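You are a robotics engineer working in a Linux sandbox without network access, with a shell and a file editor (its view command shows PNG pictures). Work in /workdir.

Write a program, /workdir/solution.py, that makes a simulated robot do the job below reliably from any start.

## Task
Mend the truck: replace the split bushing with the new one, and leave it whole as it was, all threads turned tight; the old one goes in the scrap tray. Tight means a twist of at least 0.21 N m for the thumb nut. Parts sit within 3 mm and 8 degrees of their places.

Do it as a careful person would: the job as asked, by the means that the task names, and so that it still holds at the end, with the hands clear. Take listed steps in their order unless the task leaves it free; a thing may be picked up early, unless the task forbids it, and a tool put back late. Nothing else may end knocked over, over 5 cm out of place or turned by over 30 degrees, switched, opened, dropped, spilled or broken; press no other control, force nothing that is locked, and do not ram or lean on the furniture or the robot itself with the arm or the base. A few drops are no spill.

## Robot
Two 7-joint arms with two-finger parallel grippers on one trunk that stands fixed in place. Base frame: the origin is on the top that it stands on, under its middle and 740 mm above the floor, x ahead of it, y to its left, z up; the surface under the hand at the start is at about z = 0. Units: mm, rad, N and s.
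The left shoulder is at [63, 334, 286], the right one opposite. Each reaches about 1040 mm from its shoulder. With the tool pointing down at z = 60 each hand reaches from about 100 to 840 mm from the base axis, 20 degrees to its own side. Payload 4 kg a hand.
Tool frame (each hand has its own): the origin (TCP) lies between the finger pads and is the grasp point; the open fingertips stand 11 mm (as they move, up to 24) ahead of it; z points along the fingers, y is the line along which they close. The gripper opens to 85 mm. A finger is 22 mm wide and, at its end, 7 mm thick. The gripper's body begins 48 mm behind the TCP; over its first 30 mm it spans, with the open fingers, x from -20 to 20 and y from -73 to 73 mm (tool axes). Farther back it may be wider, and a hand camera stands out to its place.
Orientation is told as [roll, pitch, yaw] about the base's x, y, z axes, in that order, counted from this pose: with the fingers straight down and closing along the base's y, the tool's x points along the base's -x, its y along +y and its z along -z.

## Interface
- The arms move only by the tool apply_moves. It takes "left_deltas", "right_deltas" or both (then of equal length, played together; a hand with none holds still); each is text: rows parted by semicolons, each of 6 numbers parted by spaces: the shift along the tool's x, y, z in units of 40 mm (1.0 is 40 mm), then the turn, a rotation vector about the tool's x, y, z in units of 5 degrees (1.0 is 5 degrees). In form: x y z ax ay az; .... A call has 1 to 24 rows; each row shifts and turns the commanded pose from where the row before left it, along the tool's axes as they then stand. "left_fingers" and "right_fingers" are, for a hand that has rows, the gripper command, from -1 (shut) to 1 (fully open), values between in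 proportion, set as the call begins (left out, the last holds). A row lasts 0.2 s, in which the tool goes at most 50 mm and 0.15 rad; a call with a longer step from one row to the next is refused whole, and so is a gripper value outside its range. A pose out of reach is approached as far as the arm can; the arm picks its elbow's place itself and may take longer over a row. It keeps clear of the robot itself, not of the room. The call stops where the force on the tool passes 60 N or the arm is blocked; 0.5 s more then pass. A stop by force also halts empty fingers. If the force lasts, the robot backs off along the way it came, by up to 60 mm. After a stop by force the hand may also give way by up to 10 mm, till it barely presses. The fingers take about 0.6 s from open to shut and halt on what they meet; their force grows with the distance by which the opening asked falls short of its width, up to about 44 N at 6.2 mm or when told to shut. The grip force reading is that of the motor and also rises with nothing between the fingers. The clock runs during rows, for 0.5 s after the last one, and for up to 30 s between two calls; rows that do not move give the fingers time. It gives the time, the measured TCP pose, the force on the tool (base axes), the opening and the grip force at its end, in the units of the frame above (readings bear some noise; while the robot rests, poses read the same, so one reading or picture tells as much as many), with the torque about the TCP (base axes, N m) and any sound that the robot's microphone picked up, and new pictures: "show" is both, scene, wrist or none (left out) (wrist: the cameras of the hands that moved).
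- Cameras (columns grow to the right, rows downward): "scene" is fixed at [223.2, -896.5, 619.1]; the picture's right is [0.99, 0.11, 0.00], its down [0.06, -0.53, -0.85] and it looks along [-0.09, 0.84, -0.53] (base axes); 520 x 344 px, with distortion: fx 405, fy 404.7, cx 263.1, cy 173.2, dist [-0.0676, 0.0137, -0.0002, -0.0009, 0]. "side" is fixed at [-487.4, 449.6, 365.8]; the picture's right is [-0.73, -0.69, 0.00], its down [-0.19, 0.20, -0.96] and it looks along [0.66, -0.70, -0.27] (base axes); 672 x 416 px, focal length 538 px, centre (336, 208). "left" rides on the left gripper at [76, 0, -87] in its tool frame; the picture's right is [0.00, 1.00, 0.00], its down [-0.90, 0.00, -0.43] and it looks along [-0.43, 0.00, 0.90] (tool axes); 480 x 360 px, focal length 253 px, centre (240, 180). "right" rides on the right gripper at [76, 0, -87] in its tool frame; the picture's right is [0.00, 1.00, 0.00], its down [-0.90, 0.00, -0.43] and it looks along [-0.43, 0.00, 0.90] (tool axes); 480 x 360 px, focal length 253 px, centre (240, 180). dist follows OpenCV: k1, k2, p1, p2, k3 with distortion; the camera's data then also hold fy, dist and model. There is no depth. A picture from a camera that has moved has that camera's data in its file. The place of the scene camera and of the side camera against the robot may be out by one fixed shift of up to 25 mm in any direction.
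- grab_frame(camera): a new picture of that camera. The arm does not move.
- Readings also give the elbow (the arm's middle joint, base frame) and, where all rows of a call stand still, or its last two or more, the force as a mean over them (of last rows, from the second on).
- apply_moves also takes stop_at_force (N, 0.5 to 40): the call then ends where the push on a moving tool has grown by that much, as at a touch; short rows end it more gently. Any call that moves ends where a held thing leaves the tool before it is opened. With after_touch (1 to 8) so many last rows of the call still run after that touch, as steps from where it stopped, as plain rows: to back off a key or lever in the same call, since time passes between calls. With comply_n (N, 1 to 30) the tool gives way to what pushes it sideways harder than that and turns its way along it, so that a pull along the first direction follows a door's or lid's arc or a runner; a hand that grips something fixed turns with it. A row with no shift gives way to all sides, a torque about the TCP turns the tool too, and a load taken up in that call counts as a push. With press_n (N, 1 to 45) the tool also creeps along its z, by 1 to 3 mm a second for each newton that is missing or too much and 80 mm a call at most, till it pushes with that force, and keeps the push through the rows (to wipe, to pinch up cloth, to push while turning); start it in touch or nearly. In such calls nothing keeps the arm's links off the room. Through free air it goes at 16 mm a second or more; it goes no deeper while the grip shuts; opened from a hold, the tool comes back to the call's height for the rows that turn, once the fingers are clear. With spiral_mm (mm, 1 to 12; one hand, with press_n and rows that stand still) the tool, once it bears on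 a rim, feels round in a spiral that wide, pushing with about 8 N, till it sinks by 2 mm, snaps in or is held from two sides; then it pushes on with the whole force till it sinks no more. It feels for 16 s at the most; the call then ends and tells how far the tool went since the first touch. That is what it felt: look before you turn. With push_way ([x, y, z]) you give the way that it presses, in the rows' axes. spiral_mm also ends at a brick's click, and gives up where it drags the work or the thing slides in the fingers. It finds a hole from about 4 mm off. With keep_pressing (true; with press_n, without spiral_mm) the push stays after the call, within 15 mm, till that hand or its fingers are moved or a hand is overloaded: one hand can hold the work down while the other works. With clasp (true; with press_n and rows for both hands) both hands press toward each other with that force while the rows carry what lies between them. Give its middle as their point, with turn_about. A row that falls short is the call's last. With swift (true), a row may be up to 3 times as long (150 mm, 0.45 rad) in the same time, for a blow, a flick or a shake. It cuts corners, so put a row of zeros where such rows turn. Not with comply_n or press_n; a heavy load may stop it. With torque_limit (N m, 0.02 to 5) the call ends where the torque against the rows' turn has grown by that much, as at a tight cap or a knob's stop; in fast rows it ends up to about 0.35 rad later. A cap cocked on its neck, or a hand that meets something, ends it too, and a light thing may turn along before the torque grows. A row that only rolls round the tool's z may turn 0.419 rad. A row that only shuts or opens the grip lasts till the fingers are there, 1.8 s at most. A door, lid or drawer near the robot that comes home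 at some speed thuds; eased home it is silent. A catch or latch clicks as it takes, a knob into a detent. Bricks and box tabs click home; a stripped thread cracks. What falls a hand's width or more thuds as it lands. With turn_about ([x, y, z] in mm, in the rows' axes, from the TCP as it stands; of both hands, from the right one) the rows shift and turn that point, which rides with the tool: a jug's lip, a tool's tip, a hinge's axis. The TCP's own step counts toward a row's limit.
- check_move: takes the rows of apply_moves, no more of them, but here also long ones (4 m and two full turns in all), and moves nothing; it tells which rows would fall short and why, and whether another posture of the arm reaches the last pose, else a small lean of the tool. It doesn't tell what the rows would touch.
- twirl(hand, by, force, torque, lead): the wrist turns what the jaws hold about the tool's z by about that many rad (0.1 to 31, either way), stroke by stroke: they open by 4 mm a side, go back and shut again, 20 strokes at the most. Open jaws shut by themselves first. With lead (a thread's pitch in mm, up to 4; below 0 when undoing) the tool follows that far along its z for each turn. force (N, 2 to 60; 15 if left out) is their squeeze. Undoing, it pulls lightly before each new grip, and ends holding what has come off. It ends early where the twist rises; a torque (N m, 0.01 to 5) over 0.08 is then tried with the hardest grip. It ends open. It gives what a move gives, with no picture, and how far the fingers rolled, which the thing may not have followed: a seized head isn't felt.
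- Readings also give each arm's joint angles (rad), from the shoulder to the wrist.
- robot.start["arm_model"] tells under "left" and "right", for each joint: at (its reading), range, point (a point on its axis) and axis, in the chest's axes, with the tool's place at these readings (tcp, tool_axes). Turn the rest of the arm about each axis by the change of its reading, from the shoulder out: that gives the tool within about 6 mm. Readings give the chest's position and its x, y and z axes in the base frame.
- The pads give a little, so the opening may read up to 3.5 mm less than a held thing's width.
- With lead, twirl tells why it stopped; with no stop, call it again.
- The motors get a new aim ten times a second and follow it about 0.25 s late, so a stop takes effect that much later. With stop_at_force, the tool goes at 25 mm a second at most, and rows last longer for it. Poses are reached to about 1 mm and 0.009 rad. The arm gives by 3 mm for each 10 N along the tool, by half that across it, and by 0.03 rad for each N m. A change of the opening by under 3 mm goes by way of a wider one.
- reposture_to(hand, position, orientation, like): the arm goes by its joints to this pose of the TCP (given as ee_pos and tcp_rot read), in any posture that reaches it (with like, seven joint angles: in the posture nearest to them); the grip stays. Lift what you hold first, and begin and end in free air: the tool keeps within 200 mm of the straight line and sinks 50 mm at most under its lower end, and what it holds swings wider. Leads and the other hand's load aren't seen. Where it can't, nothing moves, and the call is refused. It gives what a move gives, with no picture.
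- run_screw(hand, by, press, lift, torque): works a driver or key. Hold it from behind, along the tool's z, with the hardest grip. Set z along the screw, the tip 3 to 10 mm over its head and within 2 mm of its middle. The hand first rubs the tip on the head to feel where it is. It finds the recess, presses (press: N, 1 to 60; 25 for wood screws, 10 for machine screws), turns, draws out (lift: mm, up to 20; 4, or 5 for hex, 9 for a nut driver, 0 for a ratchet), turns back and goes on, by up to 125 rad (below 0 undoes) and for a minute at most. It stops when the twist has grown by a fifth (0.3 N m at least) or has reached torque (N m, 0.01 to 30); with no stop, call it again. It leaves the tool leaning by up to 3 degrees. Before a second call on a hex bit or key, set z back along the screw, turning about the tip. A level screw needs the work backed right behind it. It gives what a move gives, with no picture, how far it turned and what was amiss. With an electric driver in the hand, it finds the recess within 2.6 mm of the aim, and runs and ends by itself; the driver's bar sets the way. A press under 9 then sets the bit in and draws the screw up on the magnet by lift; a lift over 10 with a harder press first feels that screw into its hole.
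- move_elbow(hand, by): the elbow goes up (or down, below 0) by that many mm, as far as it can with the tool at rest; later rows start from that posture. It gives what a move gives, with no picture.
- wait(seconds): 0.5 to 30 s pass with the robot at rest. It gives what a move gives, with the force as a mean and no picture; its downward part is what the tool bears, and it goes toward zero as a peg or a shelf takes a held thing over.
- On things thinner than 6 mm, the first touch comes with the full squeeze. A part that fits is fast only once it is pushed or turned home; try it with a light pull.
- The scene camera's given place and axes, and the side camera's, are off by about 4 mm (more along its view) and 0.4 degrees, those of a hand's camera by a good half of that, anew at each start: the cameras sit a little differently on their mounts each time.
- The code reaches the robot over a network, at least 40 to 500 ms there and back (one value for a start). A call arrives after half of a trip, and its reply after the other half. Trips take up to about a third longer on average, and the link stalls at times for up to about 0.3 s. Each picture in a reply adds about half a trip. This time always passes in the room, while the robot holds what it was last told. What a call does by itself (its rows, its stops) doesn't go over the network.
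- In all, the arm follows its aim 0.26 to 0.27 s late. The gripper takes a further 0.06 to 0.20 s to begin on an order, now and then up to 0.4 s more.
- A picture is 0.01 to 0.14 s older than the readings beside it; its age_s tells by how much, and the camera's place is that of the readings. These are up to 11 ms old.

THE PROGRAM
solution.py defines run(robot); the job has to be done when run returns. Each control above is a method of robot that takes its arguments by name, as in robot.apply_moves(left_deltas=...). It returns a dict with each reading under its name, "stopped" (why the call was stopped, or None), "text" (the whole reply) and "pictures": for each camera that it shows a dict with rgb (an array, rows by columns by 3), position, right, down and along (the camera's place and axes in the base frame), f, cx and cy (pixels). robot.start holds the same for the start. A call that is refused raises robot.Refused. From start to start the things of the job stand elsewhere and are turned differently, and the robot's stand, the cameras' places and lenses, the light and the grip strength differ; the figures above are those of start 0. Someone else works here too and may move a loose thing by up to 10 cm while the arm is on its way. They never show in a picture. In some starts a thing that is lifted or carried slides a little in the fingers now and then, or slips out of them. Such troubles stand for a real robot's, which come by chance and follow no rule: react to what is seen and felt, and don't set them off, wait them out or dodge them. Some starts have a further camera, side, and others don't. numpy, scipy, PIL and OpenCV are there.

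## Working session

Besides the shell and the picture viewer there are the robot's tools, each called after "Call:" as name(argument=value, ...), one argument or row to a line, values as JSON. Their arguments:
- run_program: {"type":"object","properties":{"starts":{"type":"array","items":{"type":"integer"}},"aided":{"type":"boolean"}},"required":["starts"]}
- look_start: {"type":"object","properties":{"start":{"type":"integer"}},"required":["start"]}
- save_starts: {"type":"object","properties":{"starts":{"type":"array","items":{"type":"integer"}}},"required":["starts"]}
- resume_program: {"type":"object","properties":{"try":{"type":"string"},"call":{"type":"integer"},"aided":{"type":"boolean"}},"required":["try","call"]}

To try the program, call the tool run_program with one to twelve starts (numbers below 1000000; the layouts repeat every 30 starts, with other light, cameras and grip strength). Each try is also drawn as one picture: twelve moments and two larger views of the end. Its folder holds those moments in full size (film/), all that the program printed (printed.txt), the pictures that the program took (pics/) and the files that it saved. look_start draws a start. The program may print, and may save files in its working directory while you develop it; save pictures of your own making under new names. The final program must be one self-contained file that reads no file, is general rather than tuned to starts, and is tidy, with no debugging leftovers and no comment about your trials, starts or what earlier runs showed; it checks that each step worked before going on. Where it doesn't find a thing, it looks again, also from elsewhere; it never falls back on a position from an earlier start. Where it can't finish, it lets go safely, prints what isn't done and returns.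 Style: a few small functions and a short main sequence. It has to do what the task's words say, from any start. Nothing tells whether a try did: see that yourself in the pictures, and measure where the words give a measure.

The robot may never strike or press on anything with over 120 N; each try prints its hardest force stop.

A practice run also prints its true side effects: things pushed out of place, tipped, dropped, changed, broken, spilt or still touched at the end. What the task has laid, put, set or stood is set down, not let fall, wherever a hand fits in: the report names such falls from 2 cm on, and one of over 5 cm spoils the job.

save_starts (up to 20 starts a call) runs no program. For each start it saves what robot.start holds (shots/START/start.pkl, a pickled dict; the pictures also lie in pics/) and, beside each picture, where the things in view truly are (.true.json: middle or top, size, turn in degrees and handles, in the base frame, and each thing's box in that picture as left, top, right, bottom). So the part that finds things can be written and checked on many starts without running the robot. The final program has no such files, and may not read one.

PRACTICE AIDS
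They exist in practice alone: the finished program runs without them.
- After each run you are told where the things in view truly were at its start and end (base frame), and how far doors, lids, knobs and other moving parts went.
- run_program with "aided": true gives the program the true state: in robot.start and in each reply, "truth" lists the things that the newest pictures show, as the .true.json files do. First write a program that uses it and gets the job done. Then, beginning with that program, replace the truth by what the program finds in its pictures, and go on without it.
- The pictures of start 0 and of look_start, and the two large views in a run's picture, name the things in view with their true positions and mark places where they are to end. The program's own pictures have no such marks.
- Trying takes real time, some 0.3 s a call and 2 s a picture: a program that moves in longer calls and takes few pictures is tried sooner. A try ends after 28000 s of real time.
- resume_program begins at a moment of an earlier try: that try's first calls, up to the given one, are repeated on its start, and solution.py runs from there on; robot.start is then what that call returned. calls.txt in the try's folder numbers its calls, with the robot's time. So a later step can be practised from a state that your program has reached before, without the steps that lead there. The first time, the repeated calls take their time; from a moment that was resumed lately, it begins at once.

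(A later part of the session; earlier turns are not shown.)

View /workdir/viz/mid151.png

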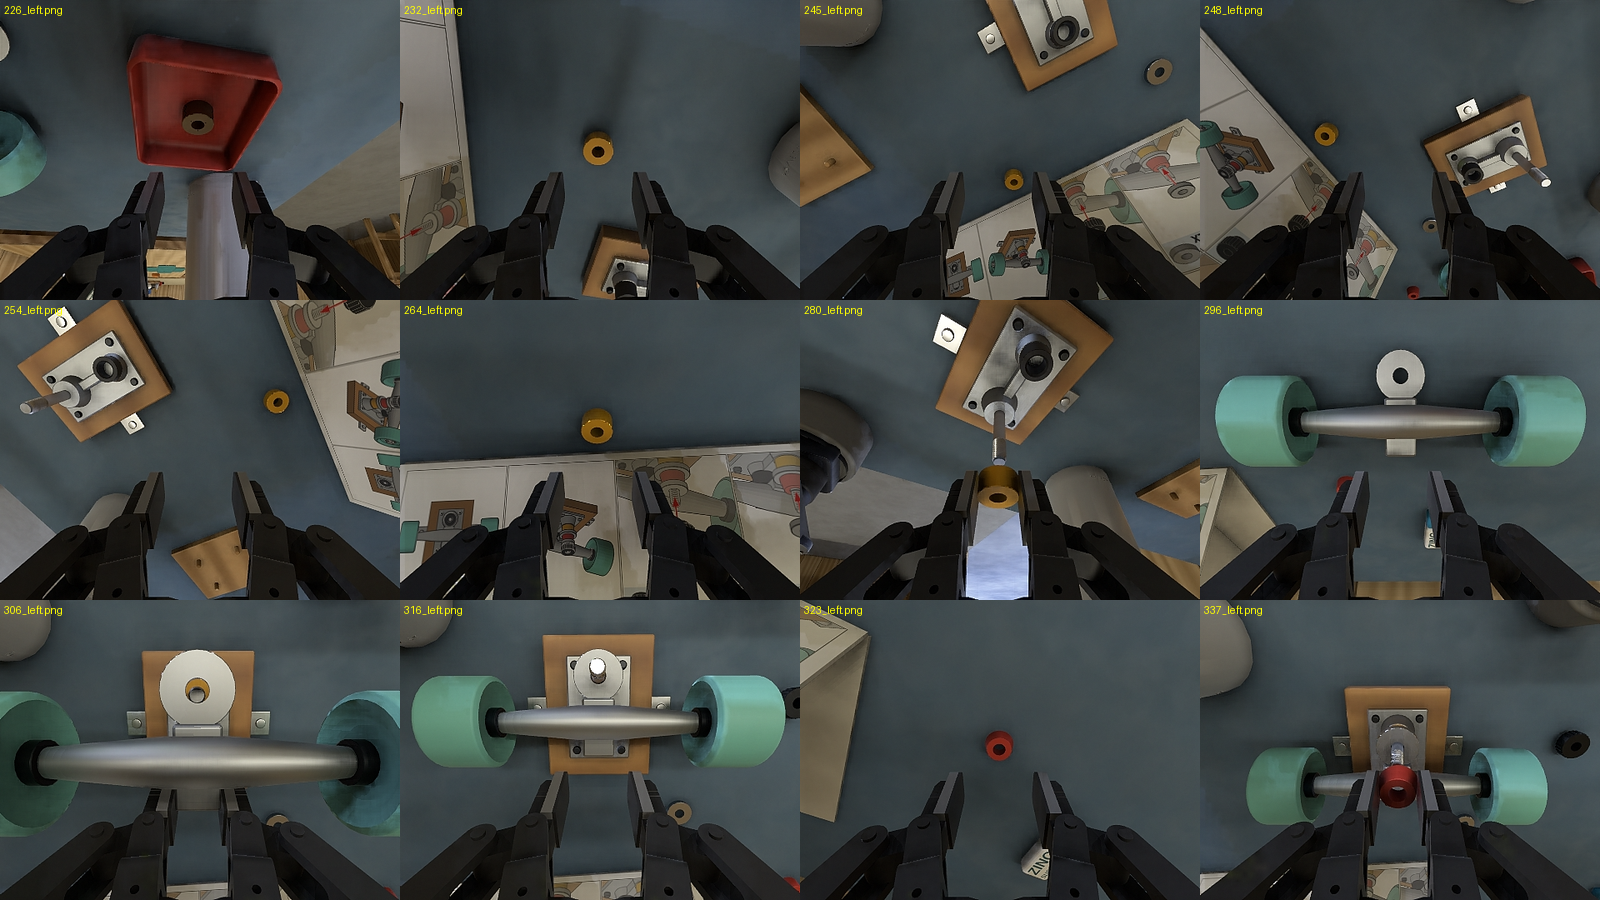

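Call:
run_program(
  starts=[155,156,157,158,159,160,161,162,163,164,165,166],
)

```text
start 155: the program ran to its end; ended at 875 s after 431 calls; force stops 0; side effects: none; picture: runs/038_start155/film.png
truly, at the start (base frame, mm): new bushing middle [398.0, -257.0, 8.0], turned 34.0 degrees; wheel hanger middle [293.0, -344.0, 67.0], turned -45.0 degrees; cone bushing middle [276.0, -361.0, 67.0], turned -45.0 degrees; thick washer middle [276.0, -361.0, 76.0], turned -45.0 degrees; thumb nut middle [276.0, -361.0, 87.0], turned -45.0 degrees; split bushing middle [276.0, -361.0, 48.0], turned -45.0 degrees; truck scrap top [28.0, -141.0, 4.0], turned -45.0 degrees; leaflet middle [523.0, -157.0, 133.0], turned -39.0 degrees; sun stick middle [262.0, 106.0, 9.0], turned -134.0 degrees; peg board middle [537.0, -594.0, 11.0], turned -45.0 degrees
truly, at the end (base frame, mm): new bushing middle [276.0, -360.0, 47.0], turned 96.0 degrees; wheel hanger middle [293.0, -343.0, 67.0], turned -45.0 degrees; cone bushing middle [275.0, -361.0, 67.0], turned -44.0 degrees; thick washer middle [275.0, -361.0, 76.0], turned 106.0 degrees; thumb nut middle [276.0, -361.0, 87.0], turned 74.0 degrees; split bushing middle [28.0, -142.0, 12.0], turned -49.0 degrees; truck scrap top [28.0, -141.0, 4.0], turned -45.0 degrees; sun stick middle [262.0, 106.0, 9.0], turned -134.0 degrees; leaflet middle [523.0, -157.0, 133.0], turned -39.0 degrees; scrap tray middle [28.0, -141.0, 14.0], turned -45.0 degrees; peg board middle [537.0, -594.0, 11.0], turned -45.0 degrees

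start 156: the program ran to its end; ended at 860 s after 457 calls; force stops 0; side effects: none; picture: runs/038_start156/film.png
truly, at the start (base frame, mm): new bushing middle [412.0, -555.0, 8.0], turned 170.0 degrees; wheel hanger middle [293.0, -344.0, 67.0], turned -45.0 degrees; cone bushing middle [276.0, -361.0, 67.0], turned -45.0 degrees; thick washer middle [276.0, -361.0, 76.0], turned -45.0 degrees; thumb nut middle [276.0, -361.0, 87.0], turned -45.0 degrees; split bushing middle [276.0, -361.0, 48.0], turned -45.0 degrees; leaflet middle [538.0, -54.0, 133.0], turned -46.0 degrees; peg board middle [537.0, -594.0, 11.0], turned -45.0 degrees; sun stick middle [262.0, 106.0, 9.0], turned -134.0 degrees
truly, at the end (base frame, mm): new bushing middle [276.0, -361.0, 47.0], turned -26.0 degrees; wheel hanger middle [293.0, -343.0, 67.0], turned -46.0 degrees; cone bushing middle [275.0, -361.0, 67.0], turned 59.0 degrees; thick washer middle [275.0, -361.0, 76.0], turned -29.0 degrees; thumb nut middle [276.0, -361.0, 87.0], turned 40.0 degrees; split bushing middle [28.0, -139.0, 12.0], turned 89.0 degrees; truck scrap top [28.0, -142.0, 4.0], turned -45.0 degrees; sun stick middle [262.0, 106.0, 9.0], turned -134.0 degrees; scrap tray middle [28.0, -142.0, 14.0], turned -45.0 degrees; peg board middle [537.0, -594.0, 11.0], turned -45.0 degrees; leaflet middle [538.0, -54.0, 133.0], turned -46.0 degrees
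Trying again: the thumb nut has slid in the fingers.

start 157: the program ran to its end; ended at 895 s after 500 calls; force stops 0; side effects: none; picture: runs/038_start157/film.png
truly, at the start (base frame, mm): new bushing middle [393.0, -313.0, 8.0], turned -118.0 degrees; wheel hanger middle [293.0, -344.0, 67.0], turned -45.0 degrees; cone bushing middle [276.0, -361.0, 67.0], turned -45.0 degrees; thick washer middle [276.0, -361.0, 76.0], turned -45.0 degrees; thumb nut middle [276.0, -361.0, 87.0], turned -45.0 degrees; split bushing middle [276.0, -361.0, 48.0], turned -45.0 degrees; truck scrap top [28.0, -141.0, 4.0], turned -45.0 degrees; peg board middle [537.0, -594.0, 11.0], turned -45.0 degrees; leaflet middle [528.0, -229.0, 133.0], turned -38.0 degrees; sun stick middle [262.0, 106.0, 9.0], turned -134.0 degrees
truly, at the end (base frame, mm): new bushing middle [276.0, -360.0, 47.0], turned 118.0 degrees; wheel hanger middle [293.0, -343.0, 67.0], turned -45.0 degrees; cone bushing middle [275.0, -361.0, 67.0], turned -8.0 degrees; thick washer middle [275.0, -361.0, 76.0], turned 149.0 degrees; thumb nut middle [276.0, -361.0, 87.0], turned 85.0 degrees; split bushing middle [24.0, -139.0, 12.0], turned 70.0 degrees; truck scrap top [28.0, -141.0, 4.0], turned -45.0 degrees; leaflet middle [528.0, -229.0, 133.0], turned -38.0 degrees; sun stick middle [262.0, 106.0, 9.0], turned -134.0 degrees; scrap tray middle [28.0, -141.0, 14.0], turned -45.0 degrees; peg board middle [537.0, -594.0, 11.0], turned -45.0 degrees
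Trying again: the thick washer has slipped out of the fingers.
Trying again: the thick washer has slipped out of the fingers.
Trying again: the cone bushing has slipped out of the fingers.

start 158: the program ran to its end; ended at 802 s after 444 calls; force stops 0; side effects: none; picture: runs/038_start158/film.png
truly, at the start (base frame, mm): new bushing middle [671.0, -582.0, 18.0], turned -107.0 degrees; wheel hanger middle [363.0, -414.0, 67.0], turned -45.0 degrees; cone bushing middle [346.0, -431.0, 67.0], turned -45.0 degrees; thick washer middle [346.0, -431.0, 76.0], turned -45.0 degrees; thumb nut middle [346.0, -431.0, 87.0], turned -45.0 degrees; split bushing middle [346.0, -431.0, 48.0], turned -45.0 degrees; leaflet middle [529.0, -226.0, 133.0], turned -63.0 degrees; peg board middle [675.0, -584.0, 11.0], turned -15.0 degrees; sun stick middle [332.0, 35.0, 9.0], turned -134.0 degrees
truly, at the end (base frame, mm): new bushing middle [347.0, -431.0, 47.0], turned -107.0 degrees; wheel hanger middle [364.0, -414.0, 67.0], turned -45.0 degrees; cone bushing middle [346.0, -432.0, 67.0], turned 150.0 degrees; thick washer middle [346.0, -432.0, 76.0], turned -46.0 degrees; thumb nut middle [346.0, -431.0, 87.0], turned 180.0 degrees; split bushing middle [100.0, -212.0, 12.0], turned 54.0 degrees; truck scrap top [99.0, -212.0, 4.0], turned -45.0 degrees; leaflet middle [529.0, -226.0, 133.0], turned -63.0 degrees; sun stick middle [332.0, 35.0, 9.0], turned -134.0 degrees; scrap tray middle [99.0, -212.0, 14.0], turned -45.0 degrees; peg board middle [675.0, -584.0, 11.0], turned -15.0 degrees
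Trying again: the thumb nut has slipped out of the fingers.

start 159: the program ran to its end; ended at 908 s after 440 calls; force stops 0; side effects: none; picture: runs/038_start159/film.png
truly, at the start (base frame, mm): new bushing middle [404.0, -565.0, 8.0], turned 103.0 degrees; wheel hanger middle [293.0, -344.0, 67.0], turned -45.0 degrees; cone bushing middle [276.0, -361.0, 67.0], turned -45.0 degrees; thick washer middle [276.0, -361.0, 76.0], turned -45.0 degrees; thumb nut middle [276.0, -361.0, 87.0], turned -45.0 degrees; split bushing middle [276.0, -361.0, 48.0], turned -45.0 degrees; truck scrap top [28.0, -141.0, 4.0], turned -45.0 degrees; leaflet middle [589.0, -226.0, 133.0], turned -38.0 degrees; peg board middle [537.0, -594.0, 11.0], turned -45.0 degrees; sun stick middle [262.0, 106.0, 9.0], turned -134.0 degrees
truly, at the end (base frame, mm): new bushing middle [276.0, -360.0, 47.0], turned 88.0 degrees; wheel hanger middle [293.0, -343.0, 67.0], turned -45.0 degrees; cone bushing middle [276.0, -361.0, 67.0], turned -29.0 degrees; thick washer middle [275.0, -361.0, 76.0], turned 32.0 degrees; thumb nut middle [276.0, -361.0, 87.0], turned 92.0 degrees; split bushing middle [31.0, -139.0, 12.0], turned -141.0 degrees; truck scrap top [28.0, -141.0, 4.0], turned -45.0 degrees; sun stick middle [262.0, 106.0, 9.0], turned -134.0 degrees; leaflet middle [589.0, -226.0, 133.0], turned -38.0 degrees; scrap tray middle [28.0, -141.0, 14.0], turned -45.0 degrees; peg board middle [537.0, -594.0, 11.0], turned -45.0 degrees

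start 160: the program ran to its end; ended at 794 s after 429 calls; force stops 0; side effects: none; picture: runs/038_start160/film.png
truly, at the start (base frame, mm): new bushing middle [451.0, -450.0, 8.0], turned 178.0 degrees; wheel hanger middle [293.0, -344.0, 67.0], turned -45.0 degrees; cone bushing middle [276.0, -361.0, 67.0], turned -45.0 degrees; thick washer middle [276.0, -361.0, 76.0], turned -45.0 degrees; thumb nut middle [276.0, -361.0, 87.0], turned -45.0 degrees; split bushing middle [276.0, -361.0, 48.0], turned -45.0 degrees; truck scrap top [28.0, -141.0, 4.0], turned -45.0 degrees; peg board middle [537.0, -594.0, 11.0], turned -45.0 degrees; leaflet middle [455.0, -149.0, 133.0], turned -48.0 degrees
truly, at the end (base frame, mm): new bushing middle [275.0, -361.0, 47.0], turned 44.0 degrees; wheel hanger middle [293.0, -343.0, 67.0], turned -45.0 degrees; cone bushing middle [276.0, -361.0, 67.0], turned -44.0 degrees; thick washer middle [275.0, -361.0, 76.0], turned 137.0 degrees; thumb nut middle [276.0, -361.0, 87.0], turned 97.0 degrees; split bushing middle [28.0, -140.0, 12.0], turned 92.0 degrees; truck scrap top [29.0, -141.0, 4.0], turned -45.0 degrees; leaflet middle [455.0, -149.0, 133.0], turned -48.0 degrees; sun stick middle [262.0, 106.0, 9.0], turned -134.0 degrees; scrap tray middle [29.0, -141.0, 14.0], turned -45.0 degrees; peg board middle [537.0, -594.0, 11.0], turned -45.0 degrees

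start 161: the program ran to its end; ended at 805 s after 469 calls; force stops 0; side effects: none; picture: runs/038_start161/film.png
truly, at the start (base frame, mm): new bushing middle [466.0, -375.0, 8.0], turned -59.0 degrees; wheel hanger middle [293.0, -344.0, 67.0], turned -45.0 degrees; cone bushing middle [276.0, -361.0, 67.0], turned -45.0 degrees; thick washer middle [276.0, -361.0, 76.0], turned -45.0 degrees; thumb nut middle [276.0, -361.0, 87.0], turned -45.0 degrees; split bushing middle [276.0, -361.0, 48.0], turned -45.0 degrees; truck scrap top [28.0, -141.0, 4.0], turned -45.0 degrees; leaflet middle [401.0, -113.0, 133.0], turned -47.0 degrees; peg board middle [537.0, -594.0, 11.0], turned -45.0 degrees; sun stick middle [262.0, 106.0, 9.0], turned -134.0 degrees
truly, at the end (base frame, mm): new bushing middle [276.0, -360.0, 47.0], turned 31.0 degrees; wheel hanger middle [293.0, -343.0, 67.0], turned -45.0 degrees; cone bushing middle [275.0, -360.0, 67.0], turned 4.0 degrees; thick washer middle [275.0, -361.0, 76.0], turned -28.0 degrees; thumb nut middle [276.0, -361.0, 87.0], turned -179.0 degrees; split bushing middle [31.0, -139.0, 12.0], turned 91.0 degrees; truck scrap top [28.0, -142.0, 4.0], turned -45.0 degrees; leaflet middle [401.0, -113.0, 133.0], turned -47.0 degrees; sun stick middle [262.0, 106.0, 9.0], turned -134.0 degrees; scrap tray middle [28.0, -142.0, 14.0], turned -45.0 degrees; peg board middle [537.0, -594.0, 11.0], turned -45.0 degrees
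Trying again: the wheel hanger does not come free.

start 162: the program ran to its end; ended at 749 s after 417 calls; force stops 0; side effects: none; picture: runs/038_start162/film.png
truly, at the start (base frame, mm): new bushing middle [390.0, -525.0, 8.0], turned 167.0 degrees; wheel hanger middle [328.0, -379.0, 67.0], turned -45.0 degrees; cone bushing middle [311.0, -396.0, 67.0], turned -45.0 degrees; thick washer middle [311.0, -396.0, 76.0], turned -45.0 degrees; thumb nut middle [311.0, -396.0, 87.0], turned -45.0 degrees; split bushing middle [311.0, -396.0, 48.0], turned -45.0 degrees; truck scrap top [64.0, -177.0, 4.0], turned -45.0 degrees; leaflet middle [524.0, -280.0, 133.0], turned -42.0 degrees; sun stick middle [297.0, 71.0, 9.0], turned -134.0 degrees; peg board middle [573.0, -629.0, 11.0], turned -45.0 degrees
truly, at the end (base frame, mm): new bushing middle [311.0, -396.0, 47.0], turned -179.0 degrees; wheel hanger middle [329.0, -379.0, 67.0], turned -45.0 degrees; cone bushing middle [311.0, -396.0, 67.0], turned -46.0 degrees; thick washer middle [311.0, -396.0, 76.0], turned 118.0 degrees; thumb nut middle [311.0, -396.0, 87.0], turned -142.0 degrees; split bushing middle [66.0, -177.0, 12.0], turned 81.0 degrees; truck scrap top [64.0, -177.0, 4.0], turned -45.0 degrees; leaflet middle [524.0, -280.0, 133.0], turned -42.0 degrees; sun stick middle [297.0, 71.0, 9.0], turned -134.0 degrees; scrap tray middle [64.0, -177.0, 14.0], turned -45.0 degrees; peg board middle [573.0, -629.0, 11.0], turned -45.0 degrees

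start 163: the program ran to its end; ended at 794 s after 435 calls; force stops 0; side effects: none; picture: runs/038_start163/film.png
truly, at the start (base frame, mm): new bushing middle [402.0, -551.0, 8.0], turned -90.0 degrees; wheel hanger middle [293.0, -344.0, 67.0], turned -45.0 degrees; cone bushing middle [276.0, -361.0, 67.0], turned -45.0 degrees; thick washer middle [276.0, -361.0, 76.0], turned -45.0 degrees; thumb nut middle [276.0, -361.0, 87.0], turned -45.0 degrees; split bushing middle [276.0, -361.0, 48.0], turned -45.0 degrees; truck scrap top [28.0, -141.0, 4.0], turned -45.0 degrees; leaflet middle [541.0, -155.0, 133.0], turned -48.0 degrees; peg board middle [537.0, -594.0, 11.0], turned -45.0 degrees; sun stick middle [262.0, 106.0, 9.0], turned -134.0 degrees
truly, at the end (base frame, mm): new bushing middle [276.0, -360.0, 47.0], turned 135.0 degrees; wheel hanger middle [293.0, -343.0, 67.0], turned -46.0 degrees; cone bushing middle [275.0, -361.0, 67.0], turned -46.0 degrees; thick washer middle [275.0, -361.0, 76.0], turned 167.0 degrees; thumb nut middle [276.0, -361.0, 87.0], turned -48.0 degrees; split bushing middle [30.0, -140.0, 12.0], turned 164.0 degrees; truck scrap top [28.0, -141.0, 4.0], turned -45.0 degrees; leaflet middle [541.0, -155.0, 133.0], turned -48.0 degrees; sun stick middle [262.0, 106.0, 9.0], turned -134.0 degrees; scrap tray middle [28.0, -141.0, 14.0], turned -45.0 degrees; peg board middle [537.0, -594.0, 11.0], turned -45.0 degrees

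start 164: the program ran to its end; ended at 741 s after 402 calls; force stops 0; side effects: none; picture: runs/038_start164/film.png
truly, at the start (base frame, mm): new bushing middle [501.0, -612.0, 18.0], turned -57.0 degrees; wheel hanger middle [363.0, -414.0, 67.0], turned -45.0 degrees; cone bushing middle [346.0, -431.0, 67.0], turned -45.0 degrees; thick washer middle [346.0, -431.0, 76.0], turned -45.0 degrees; thumb nut middle [346.0, -431.0, 87.0], turned -45.0 degrees; split bushing middle [346.0, -431.0, 48.0], turned -45.0 degrees; truck scrap top [99.0, -212.0, 4.0], turned -45.0 degrees; leaflet middle [559.0, -229.0, 133.0], turned -53.0 degrees; peg board middle [460.0, -643.0, 11.0], turned -29.0 degrees; sun stick middle [332.0, 35.0, 9.0], turned -134.0 degrees
truly, at the end (base frame, mm): new bushing middle [347.0, -431.0, 47.0], turned -58.0 degrees; wheel hanger middle [364.0, -414.0, 67.0], turned -45.0 degrees; cone bushing middle [346.0, -431.0, 67.0], turned 166.0 degrees; thick washer middle [346.0, -432.0, 76.0], turned -46.0 degrees; thumb nut middle [346.0, -431.0, 87.0], turned -116.0 degrees; split bushing middle [99.0, -212.0, 12.0], turned 142.0 degrees; truck scrap top [99.0, -212.0, 4.0], turned -45.0 degrees; leaflet middle [559.0, -229.0, 133.0], turned -53.0 degrees; peg board middle [460.0, -643.0, 11.0], turned -29.0 degrees; sun stick middle [332.0, 35.0, 9.0], turned -134.0 degrees; scrap tray middle [99.0, -212.0, 14.0], turned -45.0 degrees

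start 165: the program ran to its end; ended at 905 s after 463 calls; force stops 0; side effects: none; picture: runs/038_start165/film.png
truly, at the start (base frame, mm): new bushing middle [445.0, -431.0, 8.0], turned 104.0 degrees; wheel hanger middle [293.0, -344.0, 67.0], turned -45.0 degrees; cone bushing middle [276.0, -361.0, 67.0], turned -45.0 degrees; thick washer middle [276.0, -361.0, 76.0], turned -45.0 degrees; thumb nut middle [276.0, -361.0, 87.0], turned -45.0 degrees; split bushing middle [276.0, -361.0, 48.0], turned -45.0 degrees; leaflet middle [445.0, -123.0, 133.0], turned -48.0 degrees; peg board middle [537.0, -594.0, 11.0], turned -45.0 degrees; sun stick middle [262.0, 106.0, 9.0], turned -134.0 degrees
truly, at the end (base frame, mm): new bushing middle [276.0, -361.0, 47.0], turned -30.0 degrees; wheel hanger middle [293.0, -343.0, 67.0], turned -45.0 degrees; cone bushing middle [275.0, -361.0, 67.0], turned -45.0 degrees; thick washer middle [275.0, -361.0, 76.0], turned 167.0 degrees; thumb nut middle [276.0, -361.0, 87.0], turned -59.0 degrees; split bushing middle [30.0, -141.0, 12.0], turned 91.0 degrees; truck scrap top [28.0, -142.0, 4.0], turned -45.0 degrees; leaflet middle [445.0, -123.0, 133.0], turned -48.0 degrees; sun stick middle [262.0, 106.0, 9.0], turned -134.0 degrees; scrap tray middle [28.0, -142.0, 14.0], turned -45.0 degrees; peg board middle [537.0, -594.0, 11.0], turned -45.0 degrees
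Trying again: the thumb nut has slid in the fingers.

start 166: the program ran to its end; ended at 745 s after 427 calls; force stops 0; side effects: none; picture: runs/038_start166/film.png
truly, at the start (base frame, mm): new bushing middle [569.0, -433.0, 18.0], turned -15.0 degrees; wheel hanger middle [293.0, -344.0, 67.0], turned -45.0 degrees; cone bushing middle [276.0, -361.0, 67.0], turned -45.0 degrees; thick washer middle [276.0, -361.0, 76.0], turned -45.0 degrees; thumb nut middle [276.0, -361.0, 87.0], turned -45.0 degrees; split bushing middle [276.0, -361.0, 48.0], turned -45.0 degrees; truck scrap top [28.0, -141.0, 4.0], turned -45.0 degrees; leaflet middle [389.0, -139.0, 133.0], turned -45.0 degrees; peg board middle [611.0, -499.0, 11.0], turned -24.0 degrees; sun stick middle [262.0, 106.0, 9.0], turned -134.0 degrees
truly, at the end (base frame, mm): new bushing middle [275.0, -360.0, 47.0], turned -75.0 degrees; wheel hanger middle [293.0, -343.0, 67.0], turned -46.0 degrees; cone bushing middle [275.0, -360.0, 67.0], turned -73.0 degrees; thick washer middle [275.0, -361.0, 76.0], turned -135.0 degrees; thumb nut middle [276.0, -361.0, 87.0], turned -49.0 degrees; split bushing middle [28.0, -143.0, 12.0], turned 108.0 degrees; truck scrap top [28.0, -141.0, 4.0], turned -45.0 degrees; leaflet middle [389.0, -139.0, 133.0], turned -45.0 degrees; sun stick middle [262.0, 106.0, 9.0], turned -134.0 degrees; scrap tray middle [28.0, -141.0, 14.0], turned -45.0 degrees; peg board middle [611.0, -499.0, 11.0], turned -24.0 degrees
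```

```bash
cd /workdir && sed -n 330,760p solution.py
```

```text
        self.black = light < 0.38
        self.dull = (light < 0.55) | ((saturation < 0.45) & (light < 1.3) & ~self.table)
        self.steel = (light > 0.45) & (saturation < 0.5)

    def project(self, points):
        local = (points - self.pose[:3, 3]) @ self.pose[:3, :3]
        return self.centre + self.focal * local[..., :2] / np.maximum(local[..., 2:], 1.0)

    def onto_level(self, pixels, z):
        rays = np.insert((np.atleast_2d(pixels) - self.centre) / self.focal, 2, 1.0, axis=1) @ self.pose[:3, :3].T
        return self.pose[:3, 3] + rays * (z - self.pose[2, 3]) / np.minimum(rays[:, 2:], -0.05)


def sample(image, pixels, outside=0.0):
    flat = np.clip(pixels.reshape(-1, pixels.shape[-2], 2), -9, 9999).astype(np.float32)
    values = cv2.remap(image.astype(np.float32, copy=False), flat, None, cv2.INTER_LINEAR, borderValue=[outside] * 3)
    return values.reshape(pixels.shape[:-1] + image.shape[2:])


def opened(mask, size=5):
    return cv2.morphologyEx(mask.astype(np.uint8), cv2.MORPH_OPEN, np.ones((size, size))) > 0


def table_mask(rgb):
    """The pixels that show the bare table: smooth, and darker and more blue-green than the floor."""
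    logs = np.log(cv2.GaussianBlur(rgb, (0, 0), 1.2) + 4)
    channels = cv2.GaussianBlur(logs, (0, 0), 1.0) @ np.array([(-1.35, 1.7, -0.35), (-0.5, 1, -0.5), (0, 1, 0)]).T
    smooth = opened(norm(np.gradient(logs, axis=(0, 1)), axis=(0, 3)) < 0.03)
    samples = channels[opened(smooth, 25) & (channels[..., 1] < 0.2) & (channels[..., 2] > 3.4)]
    if not len(samples):
        return smooth & False
    typical = np.median(samples[samples[:, 0] > np.percentile(samples[:, 0], 93) - 0.07], axis=0)
    tint, green, light = cv2.split(channels - typical)
    like = (tint > -0.08) & (tint - 0.22 * light > -0.12) & (abs(green) < 0.09) & (abs(light) < 0.6)
    return ndimage.binary_dilation(opened(smooth & like, 7), iterations=2)


class Bench:
    """Maps of the table: where it is bare, and how high the things on it may be."""

    CELL, TOP = 10.0, 280.0
    CORNER = np.array([-300.0, -1000.0])
    CELLS = np.dstack(np.mgrid[0:130, 0:180]) * CELL + CORNER
    LEVELS = np.arange(0, TOP + 50, CELL)

    def __init__(self):
        self.seen_through = np.zeros((len(self.LEVELS), *self.CELLS.shape[:2]), bool)
        self.votes, self.low = np.zeros((2, *self.CELLS.shape[:2]))
        self.height = self.bare = self.inland = None

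    def add(self, view):
        """Space is free where the table is seen through it; wood and the red tray are low."""
        pixels = view.project(np.stack([np.insert(self.CELLS, 2, z, axis=2) for z in self.LEVELS]))
        table = sample(view.table, pixels, outside=-9)
        table[:, norm(self.CELLS - view.pose[:2, 3], axis=2) > 650] = -9
        clear_of_fingers = (table[0] >= 0) & (pixels[0, ..., 1] < 210)
        self.seen_through |= table > 0.9
        self.votes += np.where(table[0] > 0.5, 1.0, -0.6 * clear_of_fingers)
        self.low += (sample(view.wood | view.red, pixels[1]) - 0.4) * clear_of_fingers
        patches, count = ndimage.label(opened(self.votes > 0.5))
        sizes = np.bincount(patches.ravel()) * (np.arange(count + 1) > 0)
        self.bare = (sizes > 0.2 * sizes.max())[patches]
        outline = cv2.convexHull(np.argwhere(self.bare.T).astype(np.int32))
        on_table = cv2.fillConvexPoly(np.zeros(self.bare.shape, np.uint8), outline, 1) > 0
        self.inland = ndimage.distance_transform_edt(on_table) * self.CELL
        clear = ndimage.minimum_filter1d(self.seen_through, 4, axis=0, origin=-2)
        height = np.where(clear.any(0), np.minimum(self.LEVELS[clear.argmax(0)], self.TOP), self.TOP)
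        low = ndimage.binary_dilation(ndimage.binary_opening(self.low > 0.2), iterations=2)
        height = np.where(on_table & low & (self.votes < 0.5), np.minimum(height, 20), height)
        self.height = ndimage.maximum_filter(np.where(on_table, height, self.TOP), 3)

    def lower(self, pose, corner, opposite, height):
        """Notes that nothing unknown stands higher than this within a rectangle about the pose."""
        local = carry(inv(pose), np.insert(self.CELLS, 2, 0, axis=2))[..., :2]
        inside = ((local > corner) & (local < opposite)).all(2)
        self.height[inside] = np.minimum(self.height[inside], height)

    def viewpoints(self):
        """Places spread over the table, well away from its edges and any wall there."""
        places = []
        for place in self.CELLS[self.inland > 180]:
            if all(norm(place - other) > 240 for other in places):
                places.append(place)
        return [np.r_[place, 0] for place in places]

    def cells(self, points):
        cells = np.round((points[..., :2] - self.CORNER) / self.CELL).astype(int)
        return tuple(np.moveaxis(np.clip(cells, 0, np.array(self.votes.shape) - 1), -1, 0))

    def heights_of(self, points):
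        heights = np.zeros(self.votes.shape)
        np.maximum.at(heights, self.cells(points), points[:, 2])
        return ndimage.maximum_filter(heights, 3)


def rim(centre, normal, radius, hole=False):
    """Outline of a round face that looks along normal: gives points and tangents as seen from an eye."""
    centre, normal = np.array(centre, float), np.array(normal, float)
    angles = np.linspace(0, TAU, 36, endpoint=False)[:, None]
    spokes = np.cos(angles) * X + np.sin(angles) * np.cross(normal, X)

    def seen(eye):
        points = centre + radius * spokes
        visible = ((eye - points) @ normal > 0) | ((((eye - points) * spokes).sum(1) > 0) & (not hole))
        return points[visible], np.cross(normal, spokes)[visible]
    return seen


def barrel(start, end, radius, end_radius=None):
    """The two flanks of a cylinder or a slim cone, as seen from an eye."""
    line, radii = np.linspace(start, end, 9), np.linspace(radius, end_radius or radius, 9)[:, None]
    axis = (line[-1] - line[0]) / norm(line[-1] - line[0])

    def seen(eye):
        across = np.cross(axis, eye - line[0])
        distance = norm(across)
        if distance < 2 * radius:
            return np.zeros((2, 0, 3))
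        towards, sine = np.cross(across, axis) / distance, radius / distance
        aside = math.sqrt(1 - sine**2) * across / distance
        flanks = [line + radii * (sine * towards + side * aside) for side in (-1, 1)]
        return np.concatenate(flanks), np.tile(axis, (2 * len(line), 1))
    return seen


def straight(start, end):
    line = np.linspace(start, end, 9)
    return lambda eye: (line, np.tile((line[-1] - line[0]) / norm(line[-1] - line[0]), (len(line), 1)))


def underneath(edge):
    """An edge that shows only from the side and from below."""
    return lambda eye: edge(eye) if eye[2] < 0.45 * norm(eye) else np.zeros((2, 0, 3))


def rectangle(left, right, half_width, z):
    """The straight stretches of a level rectangle's sides."""
    corners = np.array([(left, -half_width, z), (left, half_width, z), (right, half_width, z), (right, -half_width, z)])
    return [straight(0.85 * a + 0.15 * b, 0.15 * a + 0.85 * b) for a, b in zip(corners, np.roll(corners, 1, axis=0))]


def outline(view, shape, pose):
    """The shape's visible edge points (in its own frame), their pixels and the edges' normals there."""
    eye = carry(inv(pose), view.pose[:3, 3])
    points, tangents = map(np.concatenate, zip(*(edge(eye) for edge in shape)))
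    pixels = view.project(carry(pose, points))
    along = view.project(carry(pose, points + 0.1 * tangents)) - pixels
    normals = along[:, ::-1] * [1, -1] / (norm(along, axis=1, keepdims=True) + 1e-9)
    inside = ((pixels > 3) & (pixels < 2 * view.centre - 3)).all(1)
    return points[inside], pixels[inside], normals[inside]


def nearest_edges(view, pixels, normals, reach):
    """For each pixel, how far along its normal the picture has an edge, and how clear (0 to 1) that is."""
    offsets = np.arange(-reach - 1, reach + 1.01, 0.25)
    profiles = sample(view.tone, pixels[:, None] + offsets[:, None] * normals[:, None])
    slope = norm(profiles[:, 4:] - profiles[:, :-4], axis=2)
    peaks = (slope[:, 1:-1] >= slope[:, :-2]) & (slope[:, 1:-1] >= slope[:, 2:])
    offsets, slope = offsets[3:-3], slope[:, 1:-1] * peaks
    best = (np.sqrt(slope) * np.exp(-0.5 * (offsets / reach) ** 2)).argmax(1)
    strength = slope[np.arange(len(best)), best]
    return offsets[best], strength**2 / (strength**2 + 0.15**2)


def fit(views, shape, pose, leeway, camera_leeway=STILL, reaches=NEAR):
    """Moves the shape (and the camera on its mount) until its outline lies on the pictures' edges.

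    The leeways tell how far off pose and camera may be, in mm and rad along their own axes.
    Gives the pose, the share of the outline that lies on an edge, and the camera's correction.
    """
    scale = np.r_[leeway, camera_leeway]
    change, support = np.zeros(12), 0.0

    def pixels_of(view, points, change):
        camera = view.pose @ inv(step_of(scale[6:] * change[6:])) @ inv(view.pose)
        return view.project(carry(camera @ pose @ step_of(scale[:6] * change[:6]), points))

    for reach in reaches:
        slopes, gaps, weights = [], [], []
        for view in views:
            points, _, normals = outline(view, shape, pose @ step_of(scale[:6] * change[:6]))
            if len(points):
                pixels = pixels_of(view, points, change)
                gap, weight = nearest_edges(view, pixels, normals, reach)
                moves = [pixels_of(view, points, change + 1e-3 * unit) - pixels for unit in np.eye(12)]
                slopes.append((np.array(moves) * normals).sum(2).T * 1e3)
                gaps.append(gap), weights.append(weight)
        if not gaps:
            break
        slopes, gaps, weights = map(np.concatenate, (slopes, gaps, weights))
        support = np.sum(weights * (abs(gaps) < 0.9)) / max(len(gaps), 40)
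        step = np.zeros(12)
        for _ in range(4):
            trust = weights / (1 + ((gaps - slopes @ step) / (0.3 * reach)) ** 2) ** 2 / (0.5 * reach) ** 2
            step = np.linalg.solve((slopes.T * trust) @ slopes + np.eye(12), slopes.T @ (trust * gaps) - change)
        change += step
    return pose @ step_of(scale[:6] * change[:6]), support, scale[6:] * change[6:]


def best_fit(views, shape, guesses, leeway, reaches):
    """The best of the fits from several first guesses, and its support."""
    fits = [fit(views, shape, guess, leeway, reaches=reaches)[:2] for guess in guesses]
    return max(fits, key=lambda result: result[1], default=(None, 0.0))


def blobs(view, mask, level, least, most):
    """Boxes (middle, size, angle) on that level round a mask's patches with an area in this range (mm2)."""
    labels, count = ndimage.label(opened(mask))
    patches = [view.onto_level(np.argwhere(labels == i + 1)[:, ::-1], level)[:, :2] for i in range(count)]
    hulls = [cv2.convexHull(patch.astype(np.float32)) for patch in patches]
    return [cv2.minAreaRect(hull) for hull in hulls if least < cv2.contourArea(hull) < most]


def ring_faces(view, mask, plane, radius, half, least):
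    """Places on a plane, within half pixels of its origin, that show a rim, a hole and this colour between."""
    step = 0.9 * norm(plane[:3, 3] - view.pose[:3, 3]) / view.focal
    if step > radius / 2:
        return []
    grid = np.insert(np.dstack(np.mgrid[-half:half + 1, -half:half + 1]) * step, 2, 0, axis=2)
    pixels = view.project(carry(plane, grid))
    down, across = np.gradient(sample(view.tone, pixels), axis=(0, 1))
    slopes = down + 1j * across
    edges = (slopes**2).sum(2) / ((abs(slopes) ** 2).sum(2) + 0.2**2)
    span = int(radius / step) + 4
    spokes = np.dot(np.dstack(np.mgrid[-span:span + 1, -span:span + 1]), (step, 1j * step))
    outer, inner = (np.exp(-((abs(spokes) - size) / step) ** 2) for size in (radius, HOLE))
    rims = (0.6 * outer / outer.sum() + 0.4 * inner / inner.sum()) * np.exp(-2j * np.angle(spokes))
    face = (abs(spokes) > HOLE + 1) & (abs(spokes) < radius - 1)
    coloured = fftconvolve(sample(mask, pixels), face / face.sum(), "same")
    score = fftconvolve(edges, rims, "same").real * np.minimum(coloured / 0.7, 1)
    peaks = (score == ndimage.maximum_filter(score, span)) & (score > least)
    return list(carry(plane, grid[peaks][np.argsort(-score[peaks])[:4]]))


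def wheel_pairs(view, level):
    """Frames on the table midway between two teal wheels, with y along their axle, facing either way."""
    wheels = [np.r_[box[0], 0] for box in blobs(view, view.teal, level, 900, 9000)]
    return [frame((a + b) / 2, turn(UP * math.atan2(a[0] - b[0], b[1] - a[1])))
            for a in wheels for b in wheels if 140 < norm(a - b) < 220]


def pitch_of(pose):
    return math.atan2(-pose[2, 0], pose[2, 2])


def rolled(pose, pivot, angle):
    """The pose turned about its own y, through a point of its own."""
    return pose @ frame(pivot, turn(Y * angle)) @ frame(-pivot)


def wheel_edges(middle):
    edges = []
    for out in (Y, -Y):
        edges += [barrel(middle + 80 * out, middle + 104 * out, 32.5),
                  barrel(middle + 67 * out, middle + 70 * out, 10.4),
                  rim(middle + 70.7 * out, -out, 28.7, hole=True), rim(middle + 108.8 * out, out, 31.3)]
    return edges


class Thing:
    """Something to be found in pictures, from first guesses and by the fit of its edges."""

    pose, eye, support, tumbles, perched = None, None, 0.0, 0, False
    leeway, least_support = (10, 10, 0, 0, 0, 0.1), 0.42

    @property
    def footprint(self):
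        """Points over the room that it needs to be set down."""
        return carry(self.lying, self.bulk)

    def findings(self, views, doubt):
        """Poses that it may have, each with its support and the view that shows it."""
        return [(*fit([view], self.shape, guess, self.leeway, reaches=FAR)[:2], view)
                for view in views for guess in self.guesses(view)]

    def spot(self, views, doubt):
        """Takes the best supported pose, if any is good enough; doubt marks unlikely places down."""
        results = [(support - doubt(pose), pose, view) for pose, support, view in self.findings(views, doubt)]
        support, pose, view = max(results, key=lambda result: result[0], default=(0.0, None, None))
        if support > self.least_support:
            self.pose, self.eye, self.support = pose, view.pose[:3, 3], support
        return support > self.least_support


class Truck(Thing):
    """The whole truck: origin on the table under the kingpin, x towards the axle."""

    name, axle, pivot_cup = "truck", AXLE + 55 * UP, frame((52.5, 0, 20))
    shape = (wheel_edges(axle) + rectangle(-39.8, 89.6, 49.66, 16.5)
             + [rim(92.95 * UP, UP, 14.5), rim(PIN_TOP * UP, UP, 4.27, hole=True)])

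    def guesses(self, view):
        return [pair @ frame(-AXLE[0] * X) for pair in wheel_pairs(view, self.axle[2])]

    def blocks(self, points):
        """Which of the points lie within its base plate."""
        return (abs(carry(inv(self.pose), points) - 24.9 * X) < (68, 53, 17)).all(1)


class Tray(Thing):
    name, floor = "scrap tray", 4.0
    shape = rectangle(-55, 55, 45, 28)

    def guesses(self, view):
        return [frame((*middle, 0), turn(UP * (angle + 90 * (size[1] > size[0])) * DEG))
                for middle, size, angle in blobs(view, view.red, 28, 5000, 16000)]

    def blocks(self, points):
        """Which of the points lie within its walls."""
        local = abs(carry(inv(self.pose), points))
        return (local < (62, 52, 30)).all(1) & (local[:, :2] > (46, 36)).any(1)

    def holds(self, part):
        return (abs(carry(inv(self.pose), part.pose[:3, 3])) < (52, 42, 25)).all()


class Hanger(Thing):
    """Origin under the middle of its ring, x towards the axle and the tail by which it is held.

    After a fall it may lie rolled about its axle by any angle; then it is held by its ring.
    """

    name, seat, stop, room = "wheel hanger", 55.0, 55.0, 25.0
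    leeway, lean = (8, 8, 5, 0.03, 0.12, 0.1), 12.5 * DEG
    pin_turns, pin_lean = (0.0,), 13 * DEG
    ring, on_wheels, dangling = 3 * UP, frame(32.5 * UP - AXLE), 104 * DEG
    ring_way, run = np.array([(-40, 0, -2), (-70, 0, -8), (-90, 0, -24), (-96, 0, -42)]), -70 * X
    middle = ([rim(3 * UP + 2.85 * face, face, radius, hole=True) for face in (UP, -UP) for radius in (17.65, 5.45)]
              + [underneath(barrel((52, 0, -2), (52, 0, -18), 5.8)), underneath(rim((52, 0, -20.7), -UP, 4, hole=True)),
                 straight((59.3, -9, 9.2), (59.3, 9, 9.2))])
    shape = wheel_edges(AXLE) + middle
    solid = np.array([3 * UP + 12 * way(i * TAU / 12) for i in range(12)] + [(52, 0, z) for z in range(-18, 7, 4)])
    bulk = np.array([AXLE + (x, side * y, z) for x, z in ((-30, 10), (-15, 28), (15, 28), (30, 10), (0, -32))
                     for y in (72, 90, 108) for side in (-1, 1)]
                    + [AXLE + (0, y, 12) for y in range(-60, 61, 20)] + [(-12, 0, 6), (8, 0, 6), (55, 0, 10)])
    resting = rolled(on_wheels, AXLE, -24 * DEG)
    held = inv(frame(AXLE, attitude(0, lean)) @ frame((-26, 0, -4)))
    clear = staticmethod(backed)

    @property
    def tumbles(self):
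        return self.pose[2, 2] < 0.6

    @property
    def width(self):
        return 35.3 if self.tumbles else 23.5

    @property
    def opening(self):
        return 52.0 if self.tumbles else 36.0

    @property
    def lying(self):
        return rolled(self.on_wheels, AXLE, self.dangling) if self.tumbles else self.resting

    @property
    def footprint(self):
        return np.concatenate([carry(self.lying, self.bulk) + share * self.tumbles * self.run for share in (0, 0.5, 1)])

    def guesses(self, view):
        rests = (self.resting, frame(self.seat * UP - AXLE[0] * X))
        return [self.pose] + [pair @ rest for rest in rests for pair in wheel_pairs(view, carry(rest, AXLE)[2])]

    def fit_middle(self, views, guess):
        """The fit of ring, tail and pivot alone, marked down where the table shows through them."""
        pose, support, _ = fit(views, self.middle, guess, (2, 1, 2, 0, 0.05, 0), reaches=(5, 3, 2, 1.5))
        gaps = [sample(view.table, view.project(carry(pose, self.solid))) for view in views]
        return pose, support - np.mean(gaps)

    def findings(self, views, doubt):
        """The wheels tell where its axle lies; off the kingpin, it takes several views to tell the angle about that."""
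        found = super().findings(views, doubt)
        pose, support, view = max(found, key=lambda result: result[1] - doubt(result[0]), default=(None, 0.0, None))
        if support < self.least_support or carry(pose, AXLE)[2] > 58:
            return found
        rating = self.fit_middle(views, pose)[1]
        if len(views) == 1:
            return [(pose, support, view)] if rating > (0.6 if pose[2, 2] > 0.6 else 0.3) else []
        axle = pose @ frame(AXLE, turn(Y * -pitch_of(pose)))
        fits = [self.fit_middle(views, rolled(spun(axle, flip) @ frame(-AXLE), AXLE, pitch * DEG))
                for flip in (0, math.pi) for pitch in np.r_[-24:1:8, 72:235:8]]
        best, best_rating = max(fits, key=lambda result: result[1])
        if best_rating > rating + 0.08:
            pose = fit(views, self.shape, best, (2, 2, 2, 0.03, 0.03, 0.03))[0]
        return [(pose, support, view)]

    def grips(self):
        """The ways to hold it: the tool's lean, the turns that leave it the same, and its pose in the tool."""
        if not self.tumbles:
            return [(self.lean, spins([0]), self.held)]
        ring, yaw = carry(self.pose, self.ring), math.atan2(-self.pose[0, 1], self.pose[1, 1])
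        tools = [at_height(frame(ring, attitude(yaw + flip)), max(ring[2] + 10, TIPS + 2)) for flip in (0, math.pi)]
        return [(0.0, spins([0]), inv(tool) @ self.pose) for tool in tools]

    def in_hand(self, view, expected):
        """Its pose in the fingers, or None if it has slid there."""
        pose, support, _ = fit([view], self.shape, expected, (5, 1, 5, 0.02, 0.12, 0.02), reaches=FAR)
        return pose if support > 0.45 and alike(pose, expected, 4.5, 7 * DEG) else None


class Ring(Thing):
    """A round part with a hole: origin in the middle of its underside."""

    room, opening, least_support, handled = 40.0, 42.0, 0.6, False
    turns, levels = np.arange(12) * 30 * DEG, (0, 14, 35, 55, 72, 88)

    def __init__(self, name, colours, seat, height, width, radii, sided=False, lift=1.2,
                 pin_turns=turns, pin_lean=31 * DEG):
        """Radii: of its top and its foot; lift: of the fingertips; pin_...: how the hand may stand at the kingpin."""
        self.name, self.colours, self.seat, self.stop = name, colours.split(), seat, seat
        self.height, self.width, self.radii, self.sided = height, width, radii, sided
        self.lift, self.pin_turns, self.pin_lean = lift, pin_turns, pin_lean
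        self.shape = [rim((height - 0.2) * UP, UP, HOLE, hole=True), rim(0.2 * UP, -UP, HOLE, hole=True), *self.body()]
        self.bulk = np.array([(x, y, z) for x in (-9, 9) for y in (-9, 9) for z in (0, height)])
        self.rests = [np.eye(4), self.tilted(90 * DEG), frame(height * UP, turn(Y * math.pi))]

    def body(self):
        top, foot = (self.height - 0.4) * UP, 0.1 * UP
        return [rim(top, UP, self.radii[0]), rim(foot, -UP, self.radii[1]),
                barrel(foot + UP, top - UP, self.width / 2, self.radii[0] if self.sided else None)]

    def tilted(self, angle):
        return frame(self.width / 2 * UP, turn(Y * angle)) @ frame(-self.height / 2 * UP)

    @property
    def tumbles(self):
        """By how many quarter turns it lies off upright."""
        return round(1 - self.pose[2, 2])

    @property
    def lying(self):
```

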